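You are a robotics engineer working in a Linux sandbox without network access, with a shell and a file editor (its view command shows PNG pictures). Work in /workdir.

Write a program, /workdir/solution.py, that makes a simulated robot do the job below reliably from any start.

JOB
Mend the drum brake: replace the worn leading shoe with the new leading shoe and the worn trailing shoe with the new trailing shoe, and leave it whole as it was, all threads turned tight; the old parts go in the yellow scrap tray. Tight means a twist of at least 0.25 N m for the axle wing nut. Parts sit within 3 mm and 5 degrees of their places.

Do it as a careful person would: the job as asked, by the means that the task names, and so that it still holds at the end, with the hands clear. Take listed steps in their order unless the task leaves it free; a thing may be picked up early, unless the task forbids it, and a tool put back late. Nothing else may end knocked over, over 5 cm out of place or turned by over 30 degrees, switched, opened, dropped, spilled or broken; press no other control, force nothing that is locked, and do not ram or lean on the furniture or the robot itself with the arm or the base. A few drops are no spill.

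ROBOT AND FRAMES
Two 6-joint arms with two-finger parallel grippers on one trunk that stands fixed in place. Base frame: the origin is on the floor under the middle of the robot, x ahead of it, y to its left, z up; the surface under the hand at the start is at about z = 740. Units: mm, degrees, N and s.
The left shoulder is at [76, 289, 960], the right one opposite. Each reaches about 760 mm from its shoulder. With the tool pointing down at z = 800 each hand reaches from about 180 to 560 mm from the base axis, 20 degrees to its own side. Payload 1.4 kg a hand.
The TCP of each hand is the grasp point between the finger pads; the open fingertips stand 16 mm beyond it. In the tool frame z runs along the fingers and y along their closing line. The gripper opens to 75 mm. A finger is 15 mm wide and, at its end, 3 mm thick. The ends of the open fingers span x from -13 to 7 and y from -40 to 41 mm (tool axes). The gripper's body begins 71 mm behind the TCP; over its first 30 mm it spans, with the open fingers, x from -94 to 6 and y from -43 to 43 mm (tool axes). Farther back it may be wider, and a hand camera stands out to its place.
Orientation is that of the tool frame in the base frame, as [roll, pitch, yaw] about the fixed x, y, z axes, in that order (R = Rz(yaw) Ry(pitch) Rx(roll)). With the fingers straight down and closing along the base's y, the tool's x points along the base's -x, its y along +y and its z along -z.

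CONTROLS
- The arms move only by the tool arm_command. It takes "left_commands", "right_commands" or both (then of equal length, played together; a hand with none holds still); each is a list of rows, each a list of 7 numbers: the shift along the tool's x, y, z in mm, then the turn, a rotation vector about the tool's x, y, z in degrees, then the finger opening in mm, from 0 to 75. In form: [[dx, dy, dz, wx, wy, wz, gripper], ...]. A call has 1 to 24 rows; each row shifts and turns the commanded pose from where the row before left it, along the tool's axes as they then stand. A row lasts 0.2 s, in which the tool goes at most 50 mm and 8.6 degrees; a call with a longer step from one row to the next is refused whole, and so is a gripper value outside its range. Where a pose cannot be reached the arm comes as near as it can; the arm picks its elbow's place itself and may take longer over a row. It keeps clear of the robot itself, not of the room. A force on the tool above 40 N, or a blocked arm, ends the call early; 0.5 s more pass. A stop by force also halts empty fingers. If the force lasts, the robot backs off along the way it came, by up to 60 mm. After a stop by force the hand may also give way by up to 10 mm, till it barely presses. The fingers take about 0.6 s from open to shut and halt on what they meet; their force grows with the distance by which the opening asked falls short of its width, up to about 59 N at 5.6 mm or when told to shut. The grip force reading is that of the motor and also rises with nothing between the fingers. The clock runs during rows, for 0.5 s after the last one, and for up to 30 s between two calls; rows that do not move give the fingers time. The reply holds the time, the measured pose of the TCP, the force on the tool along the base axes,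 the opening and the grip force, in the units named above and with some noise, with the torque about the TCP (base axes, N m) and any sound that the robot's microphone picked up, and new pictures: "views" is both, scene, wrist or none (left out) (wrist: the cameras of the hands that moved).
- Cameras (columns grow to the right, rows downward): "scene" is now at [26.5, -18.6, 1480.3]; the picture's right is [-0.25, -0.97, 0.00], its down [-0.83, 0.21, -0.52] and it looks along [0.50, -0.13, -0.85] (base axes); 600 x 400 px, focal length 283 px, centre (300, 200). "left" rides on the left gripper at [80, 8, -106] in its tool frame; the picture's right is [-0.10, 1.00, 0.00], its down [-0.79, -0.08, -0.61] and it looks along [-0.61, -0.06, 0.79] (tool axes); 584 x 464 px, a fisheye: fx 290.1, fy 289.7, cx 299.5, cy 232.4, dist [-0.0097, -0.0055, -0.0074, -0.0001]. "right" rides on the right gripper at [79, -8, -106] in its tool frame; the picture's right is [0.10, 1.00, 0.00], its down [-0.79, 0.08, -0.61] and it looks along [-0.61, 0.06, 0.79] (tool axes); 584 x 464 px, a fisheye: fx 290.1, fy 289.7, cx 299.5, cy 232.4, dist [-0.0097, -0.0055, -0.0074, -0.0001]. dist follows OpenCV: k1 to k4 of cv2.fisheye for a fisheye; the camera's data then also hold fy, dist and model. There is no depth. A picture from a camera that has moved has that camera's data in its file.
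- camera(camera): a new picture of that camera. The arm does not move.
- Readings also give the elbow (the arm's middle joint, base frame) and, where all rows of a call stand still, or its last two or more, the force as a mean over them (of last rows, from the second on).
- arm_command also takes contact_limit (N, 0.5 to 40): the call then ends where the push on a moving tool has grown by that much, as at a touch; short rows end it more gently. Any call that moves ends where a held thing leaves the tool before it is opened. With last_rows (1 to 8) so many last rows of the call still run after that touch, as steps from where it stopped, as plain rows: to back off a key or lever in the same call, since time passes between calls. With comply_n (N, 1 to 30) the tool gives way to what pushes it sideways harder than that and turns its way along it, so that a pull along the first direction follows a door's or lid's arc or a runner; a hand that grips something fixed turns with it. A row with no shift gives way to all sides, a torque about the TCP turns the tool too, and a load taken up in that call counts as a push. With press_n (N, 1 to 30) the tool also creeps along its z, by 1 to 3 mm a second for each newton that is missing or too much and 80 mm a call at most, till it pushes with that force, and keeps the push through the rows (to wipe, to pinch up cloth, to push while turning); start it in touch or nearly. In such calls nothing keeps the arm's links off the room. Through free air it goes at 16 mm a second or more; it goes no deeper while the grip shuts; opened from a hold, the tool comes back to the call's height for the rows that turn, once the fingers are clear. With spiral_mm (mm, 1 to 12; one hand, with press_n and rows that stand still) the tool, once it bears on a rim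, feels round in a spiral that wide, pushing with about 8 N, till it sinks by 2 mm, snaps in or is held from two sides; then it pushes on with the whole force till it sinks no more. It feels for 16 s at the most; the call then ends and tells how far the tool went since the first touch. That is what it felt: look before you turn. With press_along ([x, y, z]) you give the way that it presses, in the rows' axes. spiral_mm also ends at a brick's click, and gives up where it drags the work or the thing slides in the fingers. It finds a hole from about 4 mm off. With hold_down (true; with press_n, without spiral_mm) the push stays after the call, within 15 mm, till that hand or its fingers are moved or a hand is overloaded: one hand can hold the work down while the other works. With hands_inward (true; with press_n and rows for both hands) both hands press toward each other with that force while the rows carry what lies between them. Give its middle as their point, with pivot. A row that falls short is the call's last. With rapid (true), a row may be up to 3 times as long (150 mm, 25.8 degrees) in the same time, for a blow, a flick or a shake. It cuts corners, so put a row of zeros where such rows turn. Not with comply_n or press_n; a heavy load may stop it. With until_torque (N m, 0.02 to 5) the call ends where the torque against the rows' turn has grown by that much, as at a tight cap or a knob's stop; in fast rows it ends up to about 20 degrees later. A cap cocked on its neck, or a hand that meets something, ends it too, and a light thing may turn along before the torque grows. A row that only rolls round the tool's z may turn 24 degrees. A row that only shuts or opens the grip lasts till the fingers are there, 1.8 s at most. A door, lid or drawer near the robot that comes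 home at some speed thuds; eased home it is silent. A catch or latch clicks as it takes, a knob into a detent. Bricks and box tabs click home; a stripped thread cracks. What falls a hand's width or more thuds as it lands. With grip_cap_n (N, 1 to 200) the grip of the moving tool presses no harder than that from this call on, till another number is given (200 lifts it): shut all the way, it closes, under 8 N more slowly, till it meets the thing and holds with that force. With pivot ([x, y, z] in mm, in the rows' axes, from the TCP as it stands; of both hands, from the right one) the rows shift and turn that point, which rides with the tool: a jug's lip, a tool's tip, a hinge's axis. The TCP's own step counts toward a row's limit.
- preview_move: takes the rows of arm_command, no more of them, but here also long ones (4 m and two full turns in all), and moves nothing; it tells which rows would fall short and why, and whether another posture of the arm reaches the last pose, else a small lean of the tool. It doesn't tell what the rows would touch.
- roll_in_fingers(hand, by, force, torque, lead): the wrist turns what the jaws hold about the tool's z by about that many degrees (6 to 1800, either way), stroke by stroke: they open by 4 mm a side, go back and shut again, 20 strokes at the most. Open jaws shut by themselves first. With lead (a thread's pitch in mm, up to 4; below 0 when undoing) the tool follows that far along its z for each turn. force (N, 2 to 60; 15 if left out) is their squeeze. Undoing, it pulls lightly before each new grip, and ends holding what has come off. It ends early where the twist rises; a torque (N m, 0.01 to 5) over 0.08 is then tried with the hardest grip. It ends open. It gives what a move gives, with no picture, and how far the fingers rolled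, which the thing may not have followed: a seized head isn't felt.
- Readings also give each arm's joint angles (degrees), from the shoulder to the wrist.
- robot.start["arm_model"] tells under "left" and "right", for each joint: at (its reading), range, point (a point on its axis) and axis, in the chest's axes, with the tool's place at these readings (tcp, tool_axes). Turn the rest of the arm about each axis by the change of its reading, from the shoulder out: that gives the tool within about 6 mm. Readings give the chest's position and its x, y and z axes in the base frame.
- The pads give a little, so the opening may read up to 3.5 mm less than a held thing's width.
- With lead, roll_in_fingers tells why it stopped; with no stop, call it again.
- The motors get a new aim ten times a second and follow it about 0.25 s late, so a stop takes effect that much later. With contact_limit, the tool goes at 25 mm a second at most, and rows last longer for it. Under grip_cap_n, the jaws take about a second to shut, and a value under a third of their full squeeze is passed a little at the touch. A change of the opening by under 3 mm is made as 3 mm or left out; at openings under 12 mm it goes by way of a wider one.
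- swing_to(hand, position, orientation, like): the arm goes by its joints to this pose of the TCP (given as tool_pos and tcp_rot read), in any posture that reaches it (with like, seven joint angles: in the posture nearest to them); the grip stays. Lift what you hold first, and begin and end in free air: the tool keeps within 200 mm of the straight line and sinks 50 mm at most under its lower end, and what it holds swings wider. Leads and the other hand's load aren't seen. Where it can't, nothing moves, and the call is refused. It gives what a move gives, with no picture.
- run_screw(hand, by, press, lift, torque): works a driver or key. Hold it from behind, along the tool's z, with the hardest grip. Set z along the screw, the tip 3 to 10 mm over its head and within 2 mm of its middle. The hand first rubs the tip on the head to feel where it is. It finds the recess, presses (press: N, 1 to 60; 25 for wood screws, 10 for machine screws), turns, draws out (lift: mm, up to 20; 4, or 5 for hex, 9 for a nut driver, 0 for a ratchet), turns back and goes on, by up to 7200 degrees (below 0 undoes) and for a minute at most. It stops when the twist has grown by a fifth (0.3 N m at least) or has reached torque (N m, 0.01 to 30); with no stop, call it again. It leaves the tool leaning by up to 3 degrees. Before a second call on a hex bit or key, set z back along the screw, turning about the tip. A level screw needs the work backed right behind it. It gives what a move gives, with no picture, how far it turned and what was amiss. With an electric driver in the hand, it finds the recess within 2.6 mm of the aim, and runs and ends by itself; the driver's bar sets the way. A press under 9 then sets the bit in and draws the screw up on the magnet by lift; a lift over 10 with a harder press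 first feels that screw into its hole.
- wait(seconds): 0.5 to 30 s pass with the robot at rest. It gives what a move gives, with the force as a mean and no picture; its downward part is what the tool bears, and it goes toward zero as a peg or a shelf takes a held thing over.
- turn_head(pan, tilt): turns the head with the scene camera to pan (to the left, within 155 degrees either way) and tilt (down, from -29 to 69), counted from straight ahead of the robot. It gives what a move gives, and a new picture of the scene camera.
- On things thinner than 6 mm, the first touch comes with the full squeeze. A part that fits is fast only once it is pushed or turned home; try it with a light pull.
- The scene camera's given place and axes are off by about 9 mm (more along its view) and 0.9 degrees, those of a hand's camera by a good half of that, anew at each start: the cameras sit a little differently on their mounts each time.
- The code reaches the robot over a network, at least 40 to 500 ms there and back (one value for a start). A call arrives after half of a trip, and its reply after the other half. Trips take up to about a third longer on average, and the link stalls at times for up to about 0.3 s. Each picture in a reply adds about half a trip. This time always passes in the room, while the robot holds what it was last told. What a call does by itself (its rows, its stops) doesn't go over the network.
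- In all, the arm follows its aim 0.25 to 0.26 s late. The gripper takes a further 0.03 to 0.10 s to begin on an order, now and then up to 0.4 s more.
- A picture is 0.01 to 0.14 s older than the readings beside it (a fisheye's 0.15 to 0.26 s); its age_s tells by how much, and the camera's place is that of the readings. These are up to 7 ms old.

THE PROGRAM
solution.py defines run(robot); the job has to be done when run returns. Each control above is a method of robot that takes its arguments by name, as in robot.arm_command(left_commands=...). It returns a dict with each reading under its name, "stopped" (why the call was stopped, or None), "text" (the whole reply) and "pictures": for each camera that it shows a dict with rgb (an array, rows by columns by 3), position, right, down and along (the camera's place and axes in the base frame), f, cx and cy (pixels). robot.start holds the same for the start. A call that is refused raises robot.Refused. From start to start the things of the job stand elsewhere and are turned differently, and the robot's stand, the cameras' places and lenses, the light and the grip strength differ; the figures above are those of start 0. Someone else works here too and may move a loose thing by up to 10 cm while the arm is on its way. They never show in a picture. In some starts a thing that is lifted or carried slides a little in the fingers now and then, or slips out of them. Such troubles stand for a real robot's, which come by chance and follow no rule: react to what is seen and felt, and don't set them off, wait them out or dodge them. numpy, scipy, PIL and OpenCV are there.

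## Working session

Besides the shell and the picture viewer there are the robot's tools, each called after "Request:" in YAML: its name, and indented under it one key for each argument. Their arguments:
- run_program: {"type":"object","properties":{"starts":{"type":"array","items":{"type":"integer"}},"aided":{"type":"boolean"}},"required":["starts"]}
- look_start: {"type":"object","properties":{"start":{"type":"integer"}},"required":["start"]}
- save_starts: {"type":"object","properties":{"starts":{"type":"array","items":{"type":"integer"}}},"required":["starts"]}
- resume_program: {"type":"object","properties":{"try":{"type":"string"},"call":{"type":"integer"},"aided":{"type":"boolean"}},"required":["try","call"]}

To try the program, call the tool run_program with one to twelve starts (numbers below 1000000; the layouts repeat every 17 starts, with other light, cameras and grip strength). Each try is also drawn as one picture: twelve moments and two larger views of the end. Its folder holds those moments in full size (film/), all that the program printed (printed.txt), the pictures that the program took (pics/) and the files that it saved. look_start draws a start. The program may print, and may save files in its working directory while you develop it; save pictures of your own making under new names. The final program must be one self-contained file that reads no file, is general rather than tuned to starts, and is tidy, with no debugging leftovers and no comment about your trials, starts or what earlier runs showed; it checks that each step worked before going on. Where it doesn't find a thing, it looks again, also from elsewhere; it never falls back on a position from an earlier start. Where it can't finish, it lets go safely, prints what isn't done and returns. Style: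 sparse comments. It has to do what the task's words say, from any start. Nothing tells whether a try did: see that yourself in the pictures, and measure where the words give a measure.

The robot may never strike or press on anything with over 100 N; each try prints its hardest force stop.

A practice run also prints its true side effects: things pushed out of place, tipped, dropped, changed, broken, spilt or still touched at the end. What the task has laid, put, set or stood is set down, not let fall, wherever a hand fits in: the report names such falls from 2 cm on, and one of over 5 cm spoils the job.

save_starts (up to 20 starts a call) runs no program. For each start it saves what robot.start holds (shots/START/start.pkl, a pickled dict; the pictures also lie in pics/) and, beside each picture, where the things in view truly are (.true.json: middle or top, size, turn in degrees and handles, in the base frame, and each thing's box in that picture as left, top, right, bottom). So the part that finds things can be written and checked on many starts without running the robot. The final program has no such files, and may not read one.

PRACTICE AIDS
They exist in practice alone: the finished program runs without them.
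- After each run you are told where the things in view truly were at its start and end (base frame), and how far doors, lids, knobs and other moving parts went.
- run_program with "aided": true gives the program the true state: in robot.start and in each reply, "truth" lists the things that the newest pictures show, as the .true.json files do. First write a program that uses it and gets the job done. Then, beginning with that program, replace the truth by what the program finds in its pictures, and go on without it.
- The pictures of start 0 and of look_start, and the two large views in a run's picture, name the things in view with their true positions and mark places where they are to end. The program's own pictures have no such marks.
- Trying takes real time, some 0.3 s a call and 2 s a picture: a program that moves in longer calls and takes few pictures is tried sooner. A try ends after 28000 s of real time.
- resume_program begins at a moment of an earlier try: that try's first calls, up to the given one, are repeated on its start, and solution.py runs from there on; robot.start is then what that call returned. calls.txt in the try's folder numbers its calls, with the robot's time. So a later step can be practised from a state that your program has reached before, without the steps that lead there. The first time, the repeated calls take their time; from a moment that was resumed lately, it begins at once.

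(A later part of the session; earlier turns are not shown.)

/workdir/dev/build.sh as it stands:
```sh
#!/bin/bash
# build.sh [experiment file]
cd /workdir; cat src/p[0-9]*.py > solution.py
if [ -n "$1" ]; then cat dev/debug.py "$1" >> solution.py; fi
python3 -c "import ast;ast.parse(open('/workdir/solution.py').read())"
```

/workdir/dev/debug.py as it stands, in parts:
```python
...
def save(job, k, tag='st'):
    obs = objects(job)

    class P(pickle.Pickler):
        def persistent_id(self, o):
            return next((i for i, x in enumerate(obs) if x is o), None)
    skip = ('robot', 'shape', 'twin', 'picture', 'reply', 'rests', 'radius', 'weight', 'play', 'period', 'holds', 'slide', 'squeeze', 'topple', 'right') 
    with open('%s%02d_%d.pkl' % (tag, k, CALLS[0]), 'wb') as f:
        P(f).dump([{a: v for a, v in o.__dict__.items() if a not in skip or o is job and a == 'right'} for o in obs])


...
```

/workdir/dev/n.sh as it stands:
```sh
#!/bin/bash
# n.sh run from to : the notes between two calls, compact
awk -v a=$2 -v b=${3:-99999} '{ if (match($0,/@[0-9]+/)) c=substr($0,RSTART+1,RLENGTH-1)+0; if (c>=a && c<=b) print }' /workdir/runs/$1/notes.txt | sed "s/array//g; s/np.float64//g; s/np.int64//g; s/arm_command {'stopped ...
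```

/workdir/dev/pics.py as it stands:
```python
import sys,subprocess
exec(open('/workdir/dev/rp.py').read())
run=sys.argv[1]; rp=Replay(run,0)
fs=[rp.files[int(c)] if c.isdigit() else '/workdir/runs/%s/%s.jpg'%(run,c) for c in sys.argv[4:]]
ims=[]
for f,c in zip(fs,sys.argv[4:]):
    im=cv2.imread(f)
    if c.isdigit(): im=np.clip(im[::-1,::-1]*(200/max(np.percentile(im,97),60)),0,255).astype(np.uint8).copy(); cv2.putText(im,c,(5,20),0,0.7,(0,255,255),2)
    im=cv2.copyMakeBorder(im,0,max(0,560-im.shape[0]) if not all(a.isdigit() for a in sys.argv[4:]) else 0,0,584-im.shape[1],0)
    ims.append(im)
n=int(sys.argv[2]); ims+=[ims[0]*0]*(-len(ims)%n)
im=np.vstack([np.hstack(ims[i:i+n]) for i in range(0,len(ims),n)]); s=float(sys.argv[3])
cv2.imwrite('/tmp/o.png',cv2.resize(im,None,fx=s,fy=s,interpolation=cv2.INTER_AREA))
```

Request:
run_program:
  starts: [311,313,315,316,317,320,323,324,325,326,327,328]
  aided: true

```text
start 311: the program crashed; ended at 63 s after 30 calls; force stops 0; side effects: none; picture: runs/036_start311/film.png
truly, at the start (base frame, mm): brake back plate middle [492.0, 64.0, 798.0], turned -85.0 degrees; new leading shoe middle [479.0, 266.0, 758.0], turned -90.0 degrees; new trailing shoe middle [479.0, 349.0, 758.0], turned 90.0 degrees; brake drum middle [492.0, 64.0, 807.0], turned -85.0 degrees; axle wing nut middle [492.0, 64.0, 849.0], turned -85.0 degrees; tray top [536.0, -204.0, 744.0], turned -78.0 degrees; yellow scrap tray middle [536.0, -204.0, 757.0], turned -78.0 degrees; brake parts board middle [549.0, 362.0, 749.0], turned -90.0 degrees
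truly, at the end (base frame, mm): brake back plate middle [492.0, 64.0, 798.0], turned -85.0 degrees; new leading shoe middle [479.0, 266.0, 758.0], turned -90.0 degrees; new trailing shoe middle [479.0, 349.0, 758.0], turned 90.0 degrees; brake drum middle [492.0, 64.0, 807.0], turned -85.0 degrees; axle wing nut middle [492.0, 64.0, 849.0], turned -85.0 degrees; tray top [536.0, -204.0, 744.0], turned -78.0 degrees; brake parts board middle [549.0, 362.0, 749.0], turned -90.0 degrees; yellow scrap tray middle [536.0, -204.0, 757.0], turned -78.0 degrees
PLAN {'worn leading shoe-out': 23, 'new leading shoe-in': 18, 'nut-out': 17, 'drum-out': 11}
Traceback (most recent call last):
  File "solution.py", line 1972, in run
    play(job, first, 11)
    ~~~~^^^^^^^^^^^^^^^^
  File "solution.py", line 1911, in play
    save(job, k + 1)
    ~~~~^^^^^^^^^^^^
  File "solution.py", line 1842, in save
    P(f).dump([{a: v for a, v in o.__dict__.items() if a not in skip or o is job and a == 'right'} for o in obs])
    ~~~~~~~~~^^^^^^^^^^^^^^^^^^^^^^^^^^^^^^^^^^^^^^^^^^^^^^^^^^^^^^^^^^^^^^^^^^^^^^^^^^^^^^^^^^^^^^^^^^^^^^^^^^^^
_pickle.PicklingError: Can't pickle <class '<run_path>.Shape'>: import of module '<run_path>' failed

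start 313: the program crashed; ended at 64 s after 30 calls; force stops 0; side effects: none; picture: runs/036_start313/film.png
truly, at the start (base frame, mm): brake back plate middle [512.0, -91.0, 798.0], turned -103.0 degrees; new leading shoe middle [482.0, 114.0, 758.0], turned -89.0 degrees; new trailing shoe middle [480.0, 196.0, 758.0], turned 91.0 degrees; brake drum middle [512.0, -91.0, 807.0], turned -103.0 degrees; axle wing nut middle [512.0, -91.0, 849.0], turned -103.0 degrees; tray top [487.0, -315.0, 744.0], turned -91.0 degrees; yellow scrap tray middle [487.0, -315.0, 757.0], turned -91.0 degrees; brake parts board middle [550.0, 211.0, 749.0], turned -89.0 degrees
truly, at the end (base frame, mm): brake back plate middle [512.0, -91.0, 798.0], turned -103.0 degrees; new leading shoe middle [482.0, 114.0, 758.0], turned -89.0 degrees; new trailing shoe middle [480.0, 196.0, 758.0], turned 91.0 degrees; brake drum middle [512.0, -91.0, 807.0], turned -103.0 degrees; axle wing nut middle [512.0, -91.0, 849.0], turned -103.0 degrees; tray top [487.0, -315.0, 744.0], turned -91.0 degrees; brake parts board middle [550.0, 211.0, 749.0], turned -89.0 degrees; yellow scrap tray middle [487.0, -315.0, 757.0], turned -91.0 degrees; drum brake leaflet middle [815.0, -73.0, 873.0], turned -90.0 degrees
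PLAN {'spring-in': 20, 'nut-out': 11, 'spring-out': 10, 'new leading shoe-in': 25}
Traceback (most recent call last):
  File "solution.py", line 1972, in run
    play(job, first, 11)
    ~~~~^^^^^^^^^^^^^^^^
  File "solution.py", line 1911, in play
    save(job, k + 1)
    ~~~~^^^^^^^^^^^^
  File "solution.py", line 1842, in save
    P(f).dump([{a: v for a, v in o.__dict__.items() if a not in skip or o is job and a == 'right'} for o in obs])
    ~~~~~~~~~^^^^^^^^^^^^^^^^^^^^^^^^^^^^^^^^^^^^^^^^^^^^^^^^^^^^^^^^^^^^^^^^^^^^^^^^^^^^^^^^^^^^^^^^^^^^^^^^^^^^
_pickle.PicklingError: Can't pickle <class '<run_path>.Shape'>: import of module '<run_path>' failed

start 315: the program crashed; ended at 76 s after 30 calls; force stops 0; side effects: none; picture: runs/036_start315/film.png
truly, at the start (base frame, mm): brake back plate middle [514.0, 13.0, 798.0], turned -88.0 degrees; new leading shoe middle [475.0, 196.0, 758.0], turned -90.0 degrees; new trailing shoe middle [475.0, 278.0, 758.0], turned 90.0 degrees; brake drum middle [514.0, 13.0, 807.0], turned -88.0 degrees; axle wing nut middle [514.0, 13.0, 849.0], turned -88.0 degrees; tray top [542.0, -283.0, 744.0], turned -66.0 degrees; brake parts board middle [545.0, 292.0, 749.0], turned -90.0 degrees; yellow scrap tray middle [542.0, -283.0, 757.0], turned -66.0 degrees
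truly, at the end (base frame, mm): brake back plate middle [514.0, 13.0, 798.0], turned -88.0 degrees; new leading shoe middle [475.0, 196.0, 758.0], turned -90.0 degrees; new trailing shoe middle [475.0, 278.0, 758.0], turned 90.0 degrees; brake drum middle [514.0, 13.0, 807.0], turned -88.0 degrees; axle wing nut middle [514.0, 13.0, 849.0], turned -88.0 degrees; tray top [542.0, -283.0, 744.0], turned -66.0 degrees; brake parts board middle [545.0, 292.0, 749.0], turned -90.0 degrees; yellow scrap tray middle [542.0, -283.0, 757.0], turned -66.0 degrees; drum brake leaflet middle [816.0, 68.0, 873.0], turned -92.0 degrees
PLAN {'nut-out': 28, 'nut-in': 15, 'worn trailing shoe-out': 21, 'spring-in': 28}
Traceback (most recent call last):
  File "solution.py", line 1972, in run
    play(job, first, 11)
    ~~~~^^^^^^^^^^^^^^^^
  File "solution.py", line 1911, in play
    save(job, k + 1)
    ~~~~^^^^^^^^^^^^
  File "solution.py", line 1842, in save
    P(f).dump([{a: v for a, v in o.__dict__.items() if a not in skip or o is job and a == 'right'} for o in obs])
    ~~~~~~~~~^^^^^^^^^^^^^^^^^^^^^^^^^^^^^^^^^^^^^^^^^^^^^^^^^^^^^^^^^^^^^^^^^^^^^^^^^^^^^^^^^^^^^^^^^^^^^^^^^^^^
_pickle.PicklingError: Can't pickle <class '<run_path>.Shape'>: import of module '<run_path>' failed

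start 316: the program crashed; ended at 70 s after 30 calls; force stops 0; side effects: none; picture: runs/036_start316/film.png
truly, at the start (base frame, mm): brake back plate middle [502.0, 67.0, 798.0], turned -86.0 degrees; new leading shoe middle [475.0, 246.0, 758.0], turned -90.0 degrees; new trailing shoe middle [475.0, 328.0, 758.0], turned 90.0 degrees; brake drum middle [502.0, 67.0, 807.0], turned -86.0 degrees; axle wing nut middle [502.0, 67.0, 849.0], turned -86.0 degrees; tray top [491.0, -244.0, 744.0], turned -81.0 degrees; yellow scrap tray middle [491.0, -244.0, 757.0], turned -81.0 degrees; brake parts board middle [545.0, 342.0, 749.0], turned -90.0 degrees
truly, at the end (base frame, mm): brake back plate middle [502.0, 67.0, 798.0], turned -86.0 degrees; new leading shoe middle [475.0, 246.0, 758.0], turned -90.0 degrees; new trailing shoe middle [475.0, 328.0, 758.0], turned 90.0 degrees; brake drum middle [502.0, 67.0, 807.0], turned -86.0 degrees; axle wing nut middle [502.0, 67.0, 849.0], turned -86.0 degrees; tray top [491.0, -244.0, 744.0], turned -81.0 degrees; brake parts board middle [545.0, 342.0, 749.0], turned -90.0 degrees; yellow scrap tray middle [491.0, -244.0, 757.0], turned -81.0 degrees; drum brake leaflet middle [822.0, 95.0, 873.0], turned -88.0 degrees
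PLAN {'drum-in': 13, 'spring-in': 15, 'nut-in': 18, 'drum-out': 14}
Traceback (most recent call last):
  File "solution.py", line 1972, in run
    play(job, first, 11)
    ~~~~^^^^^^^^^^^^^^^^
  File "solution.py", line 1911, in play
    save(job, k + 1)
    ~~~~^^^^^^^^^^^^
  File "solution.py", line 1842, in save
    P(f).dump([{a: v for a, v in o.__dict__.items() if a not in skip or o is job and a == 'right'} for o in obs])
    ~~~~~~~~~^^^^^^^^^^^^^^^^^^^^^^^^^^^^^^^^^^^^^^^^^^^^^^^^^^^^^^^^^^^^^^^^^^^^^^^^^^^^^^^^^^^^^^^^^^^^^^^^^^^^
_pickle.PicklingError: Can't pickle <class '<run_path>.Shape'>: import of module '<run_path>' failed

start 317: the program crashed; ended at 68 s after 30 calls; force stops 0; side effects: none; picture: runs/036_start317/film.png
truly, at the start (base frame, mm): brake back plate middle [520.0, 93.0, 798.0], turned -84.0 degrees; new leading shoe middle [475.0, 296.0, 758.0], turned -90.0 degrees; new trailing shoe middle [475.0, 378.0, 758.0], turned 90.0 degrees; brake drum middle [520.0, 93.0, 807.0], turned -84.0 degrees; axle wing nut middle [520.0, 93.0, 849.0], turned -84.0 degrees; tray top [525.0, -167.0, 744.0], turned -52.0 degrees; brake parts board middle [545.0, 392.0, 749.0], turned -90.0 degrees; yellow scrap tray middle [525.0, -167.0, 757.0], turned -52.0 degrees
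truly, at the end (base frame, mm): brake back plate middle [520.0, 93.0, 798.0], turned -84.0 degrees; new leading shoe middle [475.0, 296.0, 758.0], turned -90.0 degrees; new trailing shoe middle [475.0, 378.0, 758.0], turned 90.0 degrees; brake drum middle [520.0, 93.0, 807.0], turned -84.0 degrees; axle wing nut middle [520.0, 93.0, 849.0], turned -84.0 degrees; tray top [525.0, -167.0, 744.0], turned -52.0 degrees; brake parts board middle [545.0, 392.0, 749.0], turned -90.0 degrees; yellow scrap tray middle [525.0, -167.0, 757.0], turned -52.0 degrees; drum brake leaflet middle [823.0, 146.0, 873.0], turned -90.0 degrees
PLAN {'new leading shoe-in': 18, 'worn leading shoe-out': 25, 'new trailing shoe-in': 23, 'nut-in': 18}
Traceback (most recent call last):
  File "solution.py", line 1972, in run
    play(job, first, 11)
    ~~~~^^^^^^^^^^^^^^^^
  File "solution.py", line 1911, in play
    save(job, k + 1)
    ~~~~^^^^^^^^^^^^
  File "solution.py", line 1842, in save
    P(f).dump([{a: v for a, v in o.__dict__.items() if a not in skip or o is job and a == 'right'} for o in obs])
    ~~~~~~~~~^^^^^^^^^^^^^^^^^^^^^^^^^^^^^^^^^^^^^^^^^^^^^^^^^^^^^^^^^^^^^^^^^^^^^^^^^^^^^^^^^^^^^^^^^^^^^^^^^^^^
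_pickle.PicklingError: Can't pickle <class '<run_path>.Shape'>: import of module '<run_path>' failed

start 320: the program crashed; ended at 66 s after 30 calls; force stops 0; side effects: none; picture: runs/036_start320/film.png
truly, at the start (base frame, mm): brake back plate middle [485.0, 27.0, 798.0], turned -90.0 degrees; new leading shoe middle [475.0, 196.0, 758.0], turned -90.0 degrees; new trailing shoe middle [475.0, 278.0, 758.0], turned 90.0 degrees; brake drum middle [485.0, 27.0, 807.0], turned -90.0 degrees; axle wing nut middle [485.0, 27.0, 849.0], turned -90.0 degrees; tray top [444.0, -267.0, 744.0], turned -120.0 degrees; yellow scrap tray middle [444.0, -267.0, 757.0], turned -120.0 degrees; brake parts board middle [545.0, 292.0, 749.0], turned -90.0 degrees
truly, at the end (base frame, mm): brake back plate middle [485.0, 27.0, 798.0], turned -90.0 degrees; new leading shoe middle [475.0, 196.0, 758.0], turned -90.0 degrees; new trailing shoe middle [475.0, 278.0, 758.0], turned 90.0 degrees; brake drum middle [485.0, 27.0, 807.0], turned -90.0 degrees; axle wing nut middle [485.0, 27.0, 849.0], turned -90.0 degrees; tray top [444.0, -267.0, 744.0], turned -120.0 degrees; brake parts board middle [545.0, 292.0, 749.0], turned -90.0 degrees; yellow scrap tray middle [444.0, -267.0, 757.0], turned -120.0 degrees; drum brake leaflet middle [824.0, 61.0, 873.0], turned -91.0 degrees
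PLAN {'new leading shoe-in': 14, 'nut-out': 17, 'new trailing shoe-in': 18, 'worn trailing shoe-out': 25}
Traceback (most recent call last):
  File "solution.py", line 1972, in run
    play(job, first, 11)
    ~~~~^^^^^^^^^^^^^^^^
  File "solution.py", line 1911, in play
    save(job, k + 1)
    ~~~~^^^^^^^^^^^^
  File "solution.py", line 1842, in save
    P(f).dump([{a: v for a, v in o.__dict__.items() if a not in skip or o is job and a == 'right'} for o in obs])
    ~~~~~~~~~^^^^^^^^^^^^^^^^^^^^^^^^^^^^^^^^^^^^^^^^^^^^^^^^^^^^^^^^^^^^^^^^^^^^^^^^^^^^^^^^^^^^^^^^^^^^^^^^^^^^
_pickle.PicklingError: Can't pickle <class '<run_path>.Shape'>: import of module '<run_path>' failed

start 323: the program crashed; ended at 63 s after 30 calls; force stops 0; side effects: none; picture: runs/036_start323/film.png
truly, at the start (base frame, mm): brake back plate middle [492.0, -31.0, 798.0], turned -92.0 degrees; new leading shoe middle [475.0, 146.0, 758.0], turned -90.0 degrees; new trailing shoe middle [475.0, 228.0, 758.0], turned 90.0 degrees; brake drum middle [492.0, -31.0, 807.0], turned -92.0 degrees; axle wing nut middle [492.0, -31.0, 849.0], turned -92.0 degrees; tray top [490.0, -319.0, 744.0], turned -117.0 degrees; yellow scrap tray middle [490.0, -319.0, 757.0], turned -117.0 degrees; brake parts board middle [545.0, 242.0, 749.0], turned -90.0 degrees
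truly, at the end (base frame, mm): brake back plate middle [492.0, -31.0, 798.0], turned -92.0 degrees; new leading shoe middle [475.0, 146.0, 758.0], turned -90.0 degrees; new trailing shoe middle [475.0, 228.0, 758.0], turned 90.0 degrees; brake drum middle [492.0, -31.0, 807.0], turned -92.0 degrees; axle wing nut middle [492.0, -31.0, 849.0], turned -92.0 degrees; tray top [490.0, -319.0, 744.0], turned -117.0 degrees; brake parts board middle [545.0, 242.0, 749.0], turned -90.0 degrees; yellow scrap tray middle [490.0, -319.0, 757.0], turned -117.0 degrees
PLAN {'spring-in': 28, 'drum-in': 19, 'nut-in': 25, 'worn trailing shoe-out': 22}
Traceback (most recent call last):
  File "solution.py", line 1972, in run
    play(job, first, 11)
    ~~~~^^^^^^^^^^^^^^^^
  File "solution.py", line 1911, in play
    save(job, k + 1)
    ~~~~^^^^^^^^^^^^
  File "solution.py", line 1842, in save
    P(f).dump([{a: v for a, v in o.__dict__.items() if a not in skip or o is job and a == 'right'} for o in obs])
    ~~~~~~~~~^^^^^^^^^^^^^^^^^^^^^^^^^^^^^^^^^^^^^^^^^^^^^^^^^^^^^^^^^^^^^^^^^^^^^^^^^^^^^^^^^^^^^^^^^^^^^^^^^^^^
_pickle.PicklingError: Can't pickle <class '<run_path>.Shape'>: import of module '<run_path>' failed

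start 324: the program crashed; ended at 72 s after 30 calls; force stops 0; side effects: none; picture: runs/036_start324/film.png
truly, at the start (base frame, mm): brake back plate middle [521.0, 19.0, 798.0], turned -84.0 degrees; new leading shoe middle [475.0, 196.0, 758.0], turned -90.0 degrees; new trailing shoe middle [475.0, 278.0, 758.0], turned 90.0 degrees; brake drum middle [521.0, 19.0, 807.0], turned -84.0 degrees; axle wing nut middle [521.0, 19.0, 849.0], turned -84.0 degrees; tray top [480.0, -281.0, 744.0], turned -68.0 degrees; brake parts board middle [545.0, 292.0, 749.0], turned -90.0 degrees; yellow scrap tray middle [480.0, -281.0, 757.0], turned -68.0 degrees
truly, at the end (base frame, mm): brake back plate middle [521.0, 19.0, 798.0], turned -84.0 degrees; new leading shoe middle [475.0, 196.0, 758.0], turned -90.0 degrees; new trailing shoe middle [475.0, 278.0, 758.0], turned 90.0 degrees; brake drum middle [521.0, 19.0, 807.0], turned -84.0 degrees; axle wing nut middle [521.0, 19.0, 849.0], turned -84.0 degrees; tray top [480.0, -281.0, 744.0], turned -68.0 degrees; brake parts board middle [545.0, 292.0, 749.0], turned -90.0 degrees; yellow scrap tray middle [480.0, -281.0, 757.0], turned -68.0 degrees; drum brake leaflet middle [810.0, 23.0, 873.0], turned -89.0 degrees
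PLAN {'spring-out': 17, 'nut-out': 27, 'nut-in': 11, 'drum-out': 25}
Traceback (most recent call last):
  File "solution.py", line 1972, in run
    play(job, first, 11)
    ~~~~^^^^^^^^^^^^^^^^
  File "solution.py", line 1911, in play
    save(job, k + 1)
    ~~~~^^^^^^^^^^^^
  File "solution.py", line 1842, in save
    P(f).dump([{a: v for a, v in o.__dict__.items() if a not in skip or o is job and a == 'right'} for o in obs])
    ~~~~~~~~~^^^^^^^^^^^^^^^^^^^^^^^^^^^^^^^^^^^^^^^^^^^^^^^^^^^^^^^^^^^^^^^^^^^^^^^^^^^^^^^^^^^^^^^^^^^^^^^^^^^^
_pickle.PicklingError: Can't pickle <class '<run_path>.Shape'>: import of module '<run_path>' failed

start 325: the program crashed; ended at 64 s after 30 calls; force stops 0; side effects: none; picture: runs/036_start325/film.png
truly, at the start (base frame, mm): brake back plate middle [530.0, 68.0, 798.0], turned -88.0 degrees; new leading shoe middle [476.0, 261.0, 758.0], turned -91.0 degrees; new trailing shoe middle [478.0, 343.0, 758.0], turned 89.0 degrees; brake drum middle [530.0, 68.0, 807.0], turned -88.0 degrees; axle wing nut middle [530.0, 68.0, 849.0], turned -88.0 degrees; tray top [493.0, -240.0, 744.0], turned -102.0 degrees; yellow scrap tray middle [493.0, -240.0, 757.0], turned -102.0 degrees; brake parts board middle [549.0, 356.0, 749.0], turned -91.0 degrees
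truly, at the end (base frame, mm): brake back plate middle [530.0, 68.0, 798.0], turned -88.0 degrees; new leading shoe middle [476.0, 261.0, 758.0], turned -91.0 degrees; new trailing shoe middle [478.0, 343.0, 758.0], turned 89.0 degrees; brake drum middle [530.0, 68.0, 807.0], turned -88.0 degrees; axle wing nut middle [530.0, 68.0, 849.0], turned -88.0 degrees; tray top [493.0, -240.0, 744.0], turned -102.0 degrees; brake parts board middle [549.0, 356.0, 749.0], turned -91.0 degrees; yellow scrap tray middle [493.0, -240.0, 757.0], turned -102.0 degrees; drum brake leaflet middle [829.0, 74.0, 873.0], turned -90.0 degrees
PLAN {'worn leading shoe-out': 27, 'nut-out': 16, 'new trailing shoe-in': 27, 'spring-out': 11}
Traceback (most recent call last):
  File "solution.py", line 1972, in run
    play(job, first, 11)
    ~~~~^^^^^^^^^^^^^^^^
  File "solution.py", line 1911, in play
    save(job, k + 1)
    ~~~~^^^^^^^^^^^^
  File "solution.py", line 1842, in save
    P(f).dump([{a: v for a, v in o.__dict__.items() if a not in skip or o is job and a == 'right'} for o in obs])
    ~~~~~~~~~^^^^^^^^^^^^^^^^^^^^^^^^^^^^^^^^^^^^^^^^^^^^^^^^^^^^^^^^^^^^^^^^^^^^^^^^^^^^^^^^^^^^^^^^^^^^^^^^^^^^
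_pickle.PicklingError: Can't pickle <class '<run_path>.Shape'>: import of module '<run_path>' failed

start 326: the program crashed; ended at 64 s after 30 calls; force stops 0; side effects: none; picture: runs/036_start326/film.png
truly, at the start (base frame, mm): brake back plate middle [506.0, -80.0, 798.0], turned -91.0 degrees; new leading shoe middle [477.0, 144.0, 758.0], turned -91.0 degrees; new trailing shoe middle [478.0, 227.0, 758.0], turned 89.0 degrees; brake drum middle [506.0, -80.0, 807.0], turned -91.0 degrees; axle wing nut middle [506.0, -80.0, 849.0], turned -91.0 degrees; tray top [436.0, -314.0, 744.0], turned -104.0 degrees; yellow scrap tray middle [436.0, -314.0, 757.0], turned -104.0 degrees; brake parts board middle [549.0, 240.0, 749.0], turned -91.0 degrees
truly, at the end (base frame, mm): brake back plate middle [506.0, -80.0, 798.0], turned -91.0 degrees; new leading shoe middle [477.0, 144.0, 758.0], turned -91.0 degrees; new trailing shoe middle [478.0, 227.0, 758.0], turned 89.0 degrees; brake drum middle [506.0, -80.0, 807.0], turned -91.0 degrees; axle wing nut middle [506.0, -80.0, 849.0], turned -91.0 degrees; tray top [436.0, -314.0, 744.0], turned -104.0 degrees; brake parts board middle [549.0, 240.0, 749.0], turned -91.0 degrees; yellow scrap tray middle [436.0, -314.0, 757.0], turned -104.0 degrees; drum brake leaflet middle [827.0, -51.0, 873.0], turned -91.0 degrees
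PLAN {'spring-out': 16, 'drum-out': 16, 'nut-in': 21, 'new leading shoe-in': 23}
Traceback (most recent call last):
  File "solution.py", line 1972, in run
    play(job, first, 11)
    ~~~~^^^^^^^^^^^^^^^^
  File "solution.py", line 1911, in play
    save(job, k + 1)
    ~~~~^^^^^^^^^^^^
  File "solution.py", line 1842, in save
    P(f).dump([{a: v for a, v in o.__dict__.items() if a not in skip or o is job and a == 'right'} for o in obs])
    ~~~~~~~~~^^^^^^^^^^^^^^^^^^^^^^^^^^^^^^^^^^^^^^^^^^^^^^^^^^^^^^^^^^^^^^^^^^^^^^^^^^^^^^^^^^^^^^^^^^^^^^^^^^^^
_pickle.PicklingError: Can't pickle <class '<run_path>.Shape'>: import of module '<run_path>' failed

start 327: the program crashed; ended at 75 s after 30 calls; force stops 0; side effects: none; picture: runs/036_start327/film.png
truly, at the start (base frame, mm): brake back plate middle [503.0, -84.0, 798.0], turned -86.0 degrees; new leading shoe middle [477.0, 101.0, 758.0], turned -89.0 degrees; new trailing shoe middle [476.0, 184.0, 758.0], turned 91.0 degrees; brake drum middle [503.0, -84.0, 807.0], turned -86.0 degrees; axle wing nut middle [503.0, -84.0, 849.0], turned -86.0 degrees; tray top [515.0, -297.0, 744.0], turned -86.0 degrees; yellow scrap tray middle [515.0, -297.0, 757.0], turned -86.0 degrees; brake parts board middle [547.0, 198.0, 749.0], turned -89.0 degrees
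truly, at the end (base frame, mm): brake back plate middle [503.0, -84.0, 798.0], turned -86.0 degrees; new leading shoe middle [477.0, 101.0, 758.0], turned -89.0 degrees; new trailing shoe middle [476.0, 184.0, 758.0], turned 91.0 degrees; brake drum middle [503.0, -84.0, 807.0], turned -86.0 degrees; axle wing nut middle [503.0, -84.0, 849.0], turned -86.0 degrees; tray top [515.0, -297.0, 744.0], turned -86.0 degrees; brake parts board middle [547.0, 198.0, 749.0], turned -89.0 degrees; yellow scrap tray middle [515.0, -297.0, 757.0], turned -86.0 degrees; drum brake leaflet middle [823.0, -106.0, 873.0], turned -91.0 degrees
PLAN {'new trailing shoe-in': 16, 'spring-in': 14, 'nut-in': 27, 'worn leading shoe-out': 13}
Traceback (most recent call last):
  File "solution.py", line 1972, in run
    play(job, first, 11)
    ~~~~^^^^^^^^^^^^^^^^
  File "solution.py", line 1911, in play
    save(job, k + 1)
    ~~~~^^^^^^^^^^^^
  File "solution.py", line 1842, in save
    P(f).dump([{a: v for a, v in o.__dict__.items() if a not in skip or o is job and a == 'right'} for o in obs])
    ~~~~~~~~~^^^^^^^^^^^^^^^^^^^^^^^^^^^^^^^^^^^^^^^^^^^^^^^^^^^^^^^^^^^^^^^^^^^^^^^^^^^^^^^^^^^^^^^^^^^^^^^^^^^^
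_pickle.PicklingError: Can't pickle <class '<run_path>.Shape'>: import of module '<run_path>' failed

start 328: the program crashed; ended at 66 s after 30 calls; force stops 0; side effects: none; picture: runs/036_start328/film.png
truly, at the start (base frame, mm): brake back plate middle [492.0, 64.0, 798.0], turned -85.0 degrees; new leading shoe middle [479.0, 266.0, 758.0], turned -90.0 degrees; new trailing shoe middle [479.0, 349.0, 758.0], turned 90.0 degrees; brake drum middle [492.0, 64.0, 807.0], turned -85.0 degrees; axle wing nut middle [492.0, 64.0, 849.0], turned -85.0 degrees; tray top [536.0, -204.0, 744.0], turned -78.0 degrees; brake parts board middle [549.0, 362.0, 749.0], turned -90.0 degrees; yellow scrap tray middle [536.0, -204.0, 757.0], turned -78.0 degrees
truly, at the end (base frame, mm): brake back plate middle [492.0, 64.0, 798.0], turned -85.0 degrees; new leading shoe middle [479.0, 266.0, 758.0], turned -90.0 degrees; new trailing shoe middle [479.0, 349.0, 758.0], turned 90.0 degrees; brake drum middle [492.0, 64.0, 807.0], turned -85.0 degrees; axle wing nut middle [492.0, 64.0, 849.0], turned -85.0 degrees; tray top [536.0, -204.0, 744.0], turned -78.0 degrees; brake parts board middle [549.0, 362.0, 749.0], turned -90.0 degrees; yellow scrap tray middle [536.0, -204.0, 757.0], turned -78.0 degrees
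PLAN {'new leading shoe-in': 24, 'nut-in': 10, 'new trailing shoe-in': 17, 'worn trailing shoe-out': 20}
Traceback (most recent call last):
  File "solution.py", line 1972, in run
    play(job, first, 11)
    ~~~~^^^^^^^^^^^^^^^^
  File "solution.py", line 1911, in play
    save(job, k + 1)
    ~~~~^^^^^^^^^^^^
  File "solution.py", line 1842, in save
    P(f).dump([{a: v for a, v in o.__dict__.items() if a not in skip or o is job and a == 'right'} for o in obs])
    ~~~~~~~~~^^^^^^^^^^^^^^^^^^^^^^^^^^^^^^^^^^^^^^^^^^^^^^^^^^^^^^^^^^^^^^^^^^^^^^^^^^^^^^^^^^^^^^^^^^^^^^^^^^^^
_pickle.PicklingError: Can't pickle <class '<run_path>.Shape'>: import of module '<run_path>' failed
```

```bash
cd /workdir && sed -i "s/skip = ('robot', 'shape',/skip = ('robot', 'bare', 'shape',/" dev/debug.py && dev/build.sh dev/t4.py && rm -rf runs/036_* && cat runs/../dev/resume.txt; df -h /workdir | tail -1
```

```text
/workdir/runs/027_start109/st08_383.pkl
/dev/vda        252G  4.9G   77G   6% /
```

Request:
run_program:
  starts: [311,313,315,316,317,320]
  aided: true

```text
start 311: the program ran to its end; ended at 1923 s after 896 calls; force stops 0; side effects: br worn0 was dropped, not set down; picture: runs/037_start311/film.png
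truly, at the start (base frame, mm): brake back plate middle [492.0, 64.0, 798.0], turned -85.0 degrees; new leading shoe middle [479.0, 266.0, 758.0], turned -90.0 degrees; new trailing shoe middle [479.0, 349.0, 758.0], turned 90.0 degrees; brake drum middle [492.0, 64.0, 807.0], turned -85.0 degrees; axle wing nut middle [492.0, 64.0, 849.0], turned -85.0 degrees; tray top [536.0, -204.0, 744.0], turned -78.0 degrees; yellow scrap tray middle [536.0, -204.0, 757.0], turned -78.0 degrees; brake parts board middle [549.0, 362.0, 749.0], turned -90.0 degrees
truly, at the end (base frame, mm): brake back plate middle [492.0, 64.0, 798.0], turned -85.0 degrees; brake drum middle [492.0, 64.0, 807.0], turned -85.0 degrees; axle wing nut middle [492.0, 64.0, 858.0], turned 1.0 degrees; worn leading shoe middle [539.0, -248.0, 753.0], turned -78.0 degrees; worn trailing shoe middle [526.0, -166.0, 753.0], turned 102.0 degrees; tray top [536.0, -204.0, 744.0], turned -78.0 degrees; yellow scrap tray middle [536.0, -204.0, 757.0], turned -78.0 degrees; drum brake leaflet middle [794.0, -55.0, 873.0], turned -80.0 degrees; brake parts board middle [549.0, 362.0, 749.0], turned -90.0 degrees
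PLAN {'worn leading shoe-out': 23, 'new leading shoe-in': 18, 'nut-out': 17, 'drum-out': 11}

start 313: the program ran to its end; ended at 1184 s after 657 calls; force stops 0; side effects: none; picture: runs/037_start313/film.png
truly, at the start (base frame, mm): brake back plate middle [512.0, -91.0, 798.0], turned -103.0 degrees; new leading shoe middle [482.0, 114.0, 758.0], turned -89.0 degrees; new trailing shoe middle [480.0, 196.0, 758.0], turned 91.0 degrees; brake drum middle [512.0, -91.0, 807.0], turned -103.0 degrees; axle wing nut middle [512.0, -91.0, 849.0], turned -103.0 degrees; tray top [487.0, -315.0, 744.0], turned -91.0 degrees; yellow scrap tray middle [487.0, -315.0, 757.0], turned -91.0 degrees; brake parts board middle [550.0, 211.0, 749.0], turned -89.0 degrees
truly, at the end (base frame, mm): brake back plate middle [512.0, -91.0, 798.0], turned -103.0 degrees; new leading shoe middle [505.0, -116.0, 785.0], turned -103.0 degrees; new trailing shoe middle [517.0, -66.0, 785.0], turned 77.0 degrees; red horseshoe spring middle [515.0, -92.0, 785.0], turned -103.0 degrees; brake drum middle [511.0, -91.0, 807.0], turned -103.0 degrees; axle wing nut middle [512.0, -91.0, 858.0], turned -125.0 degrees; worn leading shoe middle [483.0, -358.0, 753.0], turned -89.0 degrees; worn trailing shoe middle [482.0, -276.0, 753.0], turned 90.0 degrees; tray top [487.0, -315.0, 744.0], turned -91.0 degrees; yellow scrap tray middle [487.0, -315.0, 757.0], turned -91.0 degrees; drum brake leaflet middle [815.0, -73.0, 873.0], turned -90.0 degrees; brake parts board middle [550.0, 211.0, 749.0], turned -89.0 degrees
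PLAN {'spring-in': 20, 'nut-out': 11, 'spring-out': 10, 'new leading shoe-in': 25}

start 315: the program ran to its end; ended at 2105 s after 890 calls; force stops 0; side effects: br worn1 was dropped, not set down; picture: runs/037_start315/film.png
truly, at the start (base frame, mm): brake back plate middle [514.0, 13.0, 798.0], turned -88.0 degrees; new leading shoe middle [475.0, 196.0, 758.0], turned -90.0 degrees; new trailing shoe middle [475.0, 278.0, 758.0], turned 90.0 degrees; brake drum middle [514.0, 13.0, 807.0], turned -88.0 degrees; axle wing nut middle [514.0, 13.0, 849.0], turned -88.0 degrees; tray top [542.0, -283.0, 744.0], turned -66.0 degrees; brake parts board middle [545.0, 292.0, 749.0], turned -90.0 degrees; yellow scrap tray middle [542.0, -283.0, 757.0], turned -66.0 degrees
truly, at the end (base frame, mm): brake back plate middle [514.0, 13.0, 798.0], turned -88.0 degrees; brake drum middle [514.0, 13.0, 807.0], turned -87.0 degrees; axle wing nut middle [514.0, 13.0, 858.0], turned 176.0 degrees; worn leading shoe middle [555.0, -322.0, 753.0], turned -66.0 degrees; worn trailing shoe middle [528.0, -247.0, 753.0], turned 109.0 degrees; tray top [542.0, -283.0, 744.0], turned -66.0 degrees; drum brake leaflet middle [816.0, 68.0, 873.0], turned -92.0 degrees; brake parts board middle [545.0, 292.0, 749.0], turned -90.0 degrees; yellow scrap tray middle [542.0, -283.0, 757.0], turned -66.0 degrees
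PLAN {'nut-out': 28, 'nut-in': 15, 'worn trailing shoe-out': 21, 'spring-in': 28}

start 316: the program ran to its end; ended at 1509 s after 759 calls; force stops 0; side effects: none; picture: runs/037_start316/film.png
truly, at the start (base frame, mm): brake back plate middle [502.0, 67.0, 798.0], turned -86.0 degrees; new leading shoe middle [475.0, 246.0, 758.0], turned -90.0 degrees; new trailing shoe middle [475.0, 328.0, 758.0], turned 90.0 degrees; brake drum middle [502.0, 67.0, 807.0], turned -86.0 degrees; axle wing nut middle [502.0, 67.0, 849.0], turned -86.0 degrees; tray top [491.0, -244.0, 744.0], turned -81.0 degrees; yellow scrap tray middle [491.0, -244.0, 757.0], turned -81.0 degrees; brake parts board middle [545.0, 342.0, 749.0], turned -90.0 degrees
truly, at the end (base frame, mm): brake back plate middle [502.0, 67.0, 798.0], turned -86.0 degrees; brake drum middle [502.0, 67.0, 807.0], turned -107.0 degrees; axle wing nut middle [502.0, 67.0, 858.0], turned 3.0 degrees; worn leading shoe middle [492.0, -288.0, 753.0], turned -81.0 degrees; worn trailing shoe middle [484.0, -208.0, 753.0], turned 99.0 degrees; tray top [491.0, -244.0, 744.0], turned -81.0 degrees; yellow scrap tray middle [491.0, -244.0, 757.0], turned -81.0 degrees; brake parts board middle [545.0, 342.0, 749.0], turned -90.0 degrees; drum brake leaflet middle [822.0, 95.0, 873.0], turned -88.0 degrees
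PLAN {'drum-in': 13, 'spring-in': 15, 'nut-in': 18, 'drum-out': 14}

start 317: the program ran to its end; ended at 1777 s after 766 calls; force stops 0; side effects: none; picture: runs/037_start317/film.png
truly, at the start (base frame, mm): brake back plate middle [520.0, 93.0, 798.0], turned -84.0 degrees; new leading shoe middle [475.0, 296.0, 758.0], turned -90.0 degrees; new trailing shoe middle [475.0, 378.0, 758.0], turned 90.0 degrees; brake drum middle [520.0, 93.0, 807.0], turned -84.0 degrees; axle wing nut middle [520.0, 93.0, 849.0], turned -84.0 degrees; tray top [525.0, -167.0, 744.0], turned -52.0 degrees; brake parts board middle [545.0, 392.0, 749.0], turned -90.0 degrees; yellow scrap tray middle [525.0, -167.0, 757.0], turned -52.0 degrees
truly, at the end (base frame, mm): brake back plate middle [520.0, 93.0, 798.0], turned -84.0 degrees; brake drum middle [520.0, 93.0, 807.0], turned -84.0 degrees; axle wing nut middle [387.0, -127.0, 754.0], turned 174.0 degrees; worn leading shoe middle [549.0, -199.0, 753.0], turned -55.0 degrees; worn trailing shoe middle [499.0, -139.0, 753.0], turned 128.0 degrees; tray top [525.0, -167.0, 744.0], turned -52.0 degrees; brake parts board middle [545.0, 392.0, 749.0], turned -90.0 degrees; yellow scrap tray middle [525.0, -167.0, 757.0], turned -52.0 degrees
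PLAN {'new leading shoe-in': 18, 'worn leading shoe-out': 25, 'new trailing shoe-in': 23, 'nut-in': 18}
FAILED 10 put on the nut Trouble('the nut was not found') @764

start 320: the program ran to its end; ended at 1578 s after 772 calls; force stops 0; side effects: none; picture: runs/037_start320/film.png
truly, at the start (base frame, mm): brake back plate middle [485.0, 27.0, 798.0], turned -90.0 degrees; new leading shoe middle [475.0, 196.0, 758.0], turned -90.0 degrees; new trailing shoe middle [475.0, 278.0, 758.0], turned 90.0 degrees; brake drum middle [485.0, 27.0, 807.0], turned -90.0 degrees; axle wing nut middle [485.0, 27.0, 849.0], turned -90.0 degrees; tray top [444.0, -267.0, 744.0], turned -120.0 degrees; yellow scrap tray middle [444.0, -267.0, 757.0], turned -120.0 degrees; brake parts board middle [545.0, 292.0, 749.0], turned -90.0 degrees
truly, at the end (base frame, mm): brake back plate middle [485.0, 27.0, 798.0], turned -90.0 degrees; brake drum middle [485.0, 27.0, 807.0], turned -90.0 degrees; axle wing nut middle [485.0, 27.0, 858.0], turned 177.0 degrees; worn leading shoe middle [422.0, -302.0, 753.0], turned -119.0 degrees; worn trailing shoe middle [463.0, -231.0, 753.0], turned 60.0 degrees; tray top [444.0, -267.0, 744.0], turned -120.0 degrees; yellow scrap tray middle [444.0, -267.0, 757.0], turned -120.0 degrees; brake parts board middle [545.0, 292.0, 749.0], turned -90.0 degrees; drum brake leaflet middle [824.0, 61.0, 873.0], turned -91.0 degrees
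PLAN {'new leading shoe-in': 14, 'nut-out': 17, 'new trailing shoe-in': 18, 'worn trailing shoe-out': 25}
```

```bash
cd /workdir; for r in 311 313 315 316 317 320; do echo "=== $r"; grep "INJECT\|FAILED\|MISHAP\|STEP" runs/037_start$r/notes.txt | sed 's/^ *//; s/^\(STEP [0-9]*\) .*/|\1/; s/MISHAP injected.*//; s/MISHAP the //' | tr '\n' ';' | sed 's/;;/;/g; s/  */ /g'; echo; done
```

```text
=== 311
|STEP 0;|STEP 1;INJECT nut-out [354. 289.4 39.3] @176;|STEP 2;INJECT drum-out [506.6 50.1 124.1] @203;|STEP 3;|STEP 4;INJECT worn leading shoe-out [ 535.6 -230.9 87.3] @281;|STEP 5;INJECT new leading shoe-in [492.8 53.1 164.4] @313;new leading shoe did not lie right @346;new leading shoe did not lie right @373;new leading shoe did not lie right @403;new leading shoe did not lie right @430;new leading shoe did not lie right @459;new leading shoe did not lie right @497;new leading shoe did not lie right @539;new leading shoe did not lie right @573;MISHAP stopped in row 13 (left hand): the held thing left the tool; the commanded pose is now the measured one @577;|STEP 6;|STEP 7;|STEP 8;|STEP 9;|STEP 10;nut was not where it had been @802;nut was not where it had been @823;nut did not lie right @839;
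=== 313
|STEP 0;|STEP 1;INJECT nut-out [ 371.5 -250.7 149.1] @170;nut did not lie right @197;|STEP 2;|STEP 3;INJECT spring-out [507.4 -92.5 155.2] @256;|STEP 4;|STEP 5;INJECT new leading shoe-in [514.9 -93.8 72.9] @353;|STEP 6;|STEP 7;|STEP 8;INJECT spring-in [511.2 -88.6 92.2] @514;|STEP 9;|STEP 10;nut does not go in @607;
=== 315
|STEP 0;|STEP 1;INJECT nut-out [341.4 228.1 4.1] @179;|STEP 2;|STEP 3;|STEP 4;|STEP 5;|STEP 6;INJECT worn trailing shoe-out [ 542.5 -275.8 105.2] @344;|STEP 7;|STEP 8;INJECT spring-in [520.9 9.7 58.2] @435;spring has slid in the fingers @541;|STEP 9;|STEP 10;INJECT nut-in [454.9 91.2 150.4] @654;nut did not lie right @684;nut did not lie right @719;MISHAP stopped in row 6 (left hand): the held thing left the tool; the commanded pose is now the measured one @724;grip on the nut is wrong @756;nut was not where it had been @770;grip on the nut is wrong @794;nut was not where it had been @808;nut did not lie right @825;
=== 316
|STEP 0;|STEP 1;|STEP 2;INJECT drum-out [510.1 54.7 136. ] @193;|STEP 3;|STEP 4;|STEP 5;|STEP 6;|STEP 7;|STEP 8;INJECT spring-in [469.3 80. 161.4] @411;spring did not lie right @450;|STEP 9;INJECT drum-in [473. 54.2 148.3] @537;|STEP 10;INJECT nut-in [502.1 62.1 154.1] @621;nut cannot be picked up @642;nut did not lie right @660;nut was not where it had been @685;nut has slid in the fingers @707;
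=== 317
|STEP 0;|STEP 1;|STEP 2;|STEP 3;|STEP 4;INJECT worn leading shoe-out [ 533.5 -182. 32.8] @269;|STEP 5;INJECT new leading shoe-in [516.5 90.9 165.9] @302;|STEP 6;|STEP 7;INJECT new trailing shoe-in [517.1 96. 77.4] @419;|STEP 8;|STEP 9;|STEP 10;nut has slid in the fingers @585;INJECT nut-in [282.2 -61.6 40.4] @589;nut was not where it had been @621;nut was not where it had been @639;nut was not where it had been @656;nut cannot be picked up @666;nut cannot be picked up @676;nut cannot be picked up @686;nut cannot be picked up @696;FAILED 10 put on the nut Trouble('the nut was not found') @764;
=== 320
|STEP 0;|STEP 1;INJECT nut-out [334.4 181.7 20.2] @177;|STEP 2;|STEP 3;|STEP 4;|STEP 5;INJECT new leading shoe-in [467.7 102.9 164.2] @288;new leading shoe did not lie right @318;new leading shoe did not lie right @350;|STEP 6;INJECT worn trailing shoe-out [ 436.1 -260.2 35.6] @447;|STEP 7;INJECT new trailing shoe-in [472.6 26.3 165.9] @476;new trailing shoe has slid in the fingers @511;|STEP 8;|STEP 9;|STEP 10;nut was not where it had been @669;nut was not where it had been @688;nut did not lie right @704;nut was not where it had been @729;
```

```bash
cd /workdir && c=$(grep "INJECT nut-in" runs/037_start317/notes.txt | sed 's/.*@//'); W=240 dev/n.sh 037_start317 $c | head -40
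```

```text
 INJECT nut-in [282.2 -61.6 40.4] @589
 truth axle wing nut [372.0, -159.0, 750.0] yaw -137.0 tilt 90 [733.0, 766.0]
 MISHAP injected @590
 fits [(0.61, 0.63, [475, 52, 766.], 95), (0.55, 0.49, [481, -147, 751.], 1), (0.51, 0.41, [393, -167, 747.], 124), (0.49, 0.33, [461, 18, 750.], 86)] @596
 fits [(0.59, 0.5, [464, 102, 759.], 160), (0.41, 0.34, [463, 51, 773.], 1), (0.49, 0.38, [484, 35, 777.], 90), (0.44, 0.4, [451, 76, 796.], 86), (0.45, 0.29, [465, 16, 735.], 120)] @600
 fits [(0.75, 0.57, [372, -167, 748.], 95), (0.69, 0.25, [154, -3, 742.], 3), (0.49, 0.34, [161, -93, 750.], 177), (0.32, 0.3, [182, -227, 750.], 4)] @603
 fits [(0.65, 0.58, [372, -165, 747.], 93)] @607
 138 l see nut sup 0.64 d [0.6 2.1 1.8 0.5 0.3 0. ] at [363.6 -155.4 10.1] [-24.6 106.3 -92.2] @607
 truth axle wing nut [372.0, -159.0, 750.0] yaw -137.0 tilt 90 [733.0, 766.0]
 stray 6 3 93 26 -50 59.5 to 90 @607
 139 l see nut sup 0.68 d [0. -0.1 -1.3 -0.2 -0.3 0. ] at [363.6 -155.8 10.1] [-24.9 105.8 -92.2] @611
 140 l MISS nut sup 0.52 d [-1.4 -1.5 0.2 -0. -0.3 0.1] at [363.6 -155.8 10.1] [-24.9 105.8 -92.2] @614
 fits [(0.85, 0.77, [373, -168, 745.], 91), (0.75, 0.53, [474, -164, 761.], 107), (0.55, 0.46, [498, 37, 757.], 88), (0.52, 0.51, [524, -127, 754.], 88), (0.63, 0.4, [502, -201, 750.], 170)] @617
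 fits [(0.72, 0.65, [372, -167, 749.], 90), (0.48, 0.39, [396, -152, 750.], 89)] @621
 141 l see nut sup 0.71 d [0.3 0.6 0.6 -0.1 -0.1 0. ] at [363.6 -157.7 9.5] [-23.7 103.7 -93.3] @621
 MISHAP the nut was not where it had been @621
 stray 5 3 90 29 -49 59.5 to 90 @624
 142 l see nut sup 0.70 d [-1.8 0.5 -0.1 -0. -0.2 0.3] at [363.3 -157.7 9.5] [-24.2 103.6 -93.2] @627
 143 l MISS nut sup 0.54 d [-2.4 -2.6 -0.5 0.2 -0.2 0.3] at [363.3 -157.7 9.5] [-24.2 103.6 -93.2] @632
 fits [(0.82, 0.64, [371, -168, 747.], 92), (0.66, 0.47, [477, -172, 752.], 177), (0.48, 0.43, [528, -127, 755.], 178), (0.43, 0.38, [571, -168, 751.], 92), (0.55, 0.4, [502, 45, 752.], 77)] @635
 fits [(0.76, 0.7, [370, -165, 752.], 86), (0.5, 0.37, [397, -155, 748.], 89)] @639
 144 l see nut sup 0.74 d [-0.8 -1.8 -1.5 1. 0.1 -0.2] at [362.5 -156.5 9.1] [-21.7 98.8 -98.9] @639
 MISHAP the nut was not where it had been @639
 stray 1 6 85 8 39 26 to 90 @642
 145 l see nut sup 0.63 d [-2.8 -1.6 -1.5 -0.5 -0.8 1.8] at [362.2 -155.9 9.2] [-21.4 98.8 -97.3] @646
 146 l MISS nut sup 0.58 d [0.3 0.2 -0.4 0. -0.4 0.5] at [362.2 -155.9 9.2] [-21.4 98.8 -97.3] @649
 fits [(0.86, 0.79, [370, -169, 742.], 93), (0.65, 0.53, [481, -174, 744.], 126), (0.55, 0.48, [492, 35, 756.], 88), (0.66, 0.47, [509, -122, 762.], 120), (0.57, 0.49, [454, 16, 754.], 78)] @652
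 fits [(0.74, 0.67, [370, -167, 747.], 91), (0.51, 0.38, [394, -153, 749.], 91)] @656
 147 l see nut sup 0.74 d [0.8 1.7 1.4 0.3 -0.2 0.1] at [361.9 -157.7 9. ] [-23.6 103.3 -92. ] @656
 MISHAP the nut was not where it had been @656
 fits [(0.85, 0.71, [372, -168, 744.], 93), (0.61, 0.55, [482, -172, 747.], 125), (0.6, 0.47, [485, 37, 763.], 87), (0.5, 0.41, [516, -125, 757.], 88), (0.42, 0.31, [568, -166, 751.], 92)] @662
 fits [(0.69, 0.61, [370, -166, 749.], 91)] @666
 148 l see nut sup 0.68 d [0.1 -0.1 -0.1 -0.1 -0.3 0.2] at [362.3 -157. 9.3] [-23.6 103.4 -91.6] @666
 MISHAP the nut cannot be picked up @666
 fits [(0.85, 0.77, [371, -166, 747.], 93), (0.63, 0.57, [485, 37, 765.], 87), (0.68, 0.55, [480, -167, 752.], 90), (0.6, 0.37, [530, -127, 745.], 126), (0.54, 0.47, [529, -212, 754.], 93)] @672
 fits [(0.73, 0.67, [370, -166, 749.], 91), (0.52, 0.43, [399, -157, 745.], 125)] @676
 149 l see nut sup 0.73 d [0. 0.2 0.1 0.3 0.1 -0.1] at [362.1 -157.2 9.3] [-24. 103.9 -91.4] @676
 MISHAP the nut cannot be picked up @676
 fits [(0.82, 0.67, [371, -168, 745.], 92), (0.64, 0.51, [485, -175, 746.], 90), (0.58, 0.49, [496, 37, 754.], 90), (0.6, 0.52, [500, -116, 774.], 160), (0.48, 0.41, [534, -218, 752.], 92)] @682
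 fits [(0.72, 0.63, [370, -167, 747.], 91), (0.53, 0.39, [399, -165, 739.], 148)] @686
```

```bash
cd /workdir && grep -h "MISS nut" runs/037_*/notes.txt | cut -c1-150; for r in 311 315 316 320; do grep "MISS nut" runs/037_start$r/notes.txt | awk -v r=$r '{print r, $1}'; done | tr '\n' ';'; python3 dev/pics.py 037_start317 3 1 ov138 ov139 ov140 ov141 ov143 ov146
```

```text
   191 l MISS nut sup 0.58 sh 1.00 d [ 0.1  2.6  1.3 -0.   0.2  0. ] at [347.5 308.1   9.3] [-91.7 -20.4  46.5] @794
   194 l MISS nut sup 0.58 sh 1.00 d [-0.8 -1.  -0.  -0.2  0.1  0.1] at [347.1 309.    9.1] [-90.1 -19.5  45.8] @812
   201 l MISS nut sup 0.53 sh 1.00 d [ 3.7 -0.5 -0.1  2.5  0.7 -3.3] at [353.  288.3   1.3] [-8.  -0.1 -2. ] @852
   169 l MISS nut sup 0.54 sh 0.98 d [ 1.  -0.7 -0.9  0.4 -2.5 -1.7] at [333.3 232.4   9.6] [-62.2  79.4 -79.4] @697
   179 l MISS nut sup 0.58 sh 0.97 d [ 0.7 -1.  -2.8 -0.5  0.4 -1.1] at [331.7 305.4   9.2] [-36.5  91.  -82.9] @763
   184 l MISS nut sup 0.57 sh 1.01 d [-2.  -0.9 -3.7  0.3  0.2  0.5] at [347.1 287.9   9.4] [-51.9  79.8 -65.3] @801
   163 l MISS nut sup 0.58 sh 1.00 d [-1.3 -1.4 -0.1 -0.   0.7 -2.8] at [341.7 273.5   1.7] [  -3.9   21.  -172.3] @678
   140 l MISS nut sup 0.52 sh 1.00 d [-1.4 -1.5  0.2 -0.  -0.3  0.1] at [ 363.6 -155.8   10.1] [-24.9 105.8 -92.2] @614
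   143 l MISS nut sup 0.54 sh 1.00 d [-2.4 -2.6 -0.5  0.2 -0.2  0.3] at [ 363.3 -157.7    9.5] [-24.2 103.6 -93.2] @632
   146 l MISS nut sup 0.58 sh 0.97 d [ 0.3  0.2 -0.4  0.  -0.4  0.5] at [ 362.2 -155.9    9.2] [-21.4  98.8 -97.3] @649
   155 l MISS nut sup 0.48 sh 1.00 d [ 0.2  1.1  0.1  0.3 -0.  -0.4] at [333.9 214.9  11.8] [-94.5  -7.3 -19.3] @661
   158 l MISS nut sup 0.52 sh 1.00 d [ 0.3  1.8  0.2  0.2  0.  -0.3] at [333.4 214.1  10.8] [-94.5  -7.4 -18.8] @680
   166 l MISS nut sup 0.59 sh 1.00 d [-4.1 -2.7  0.6 -0.4  1.1  1.3] at [333.  180.9   1.6] [ -0.8 -20.8 170.2] @722
311 191;311 194;311 201;315 169;315 179;315 184;316 163;320 155;320 158;320 166;
```

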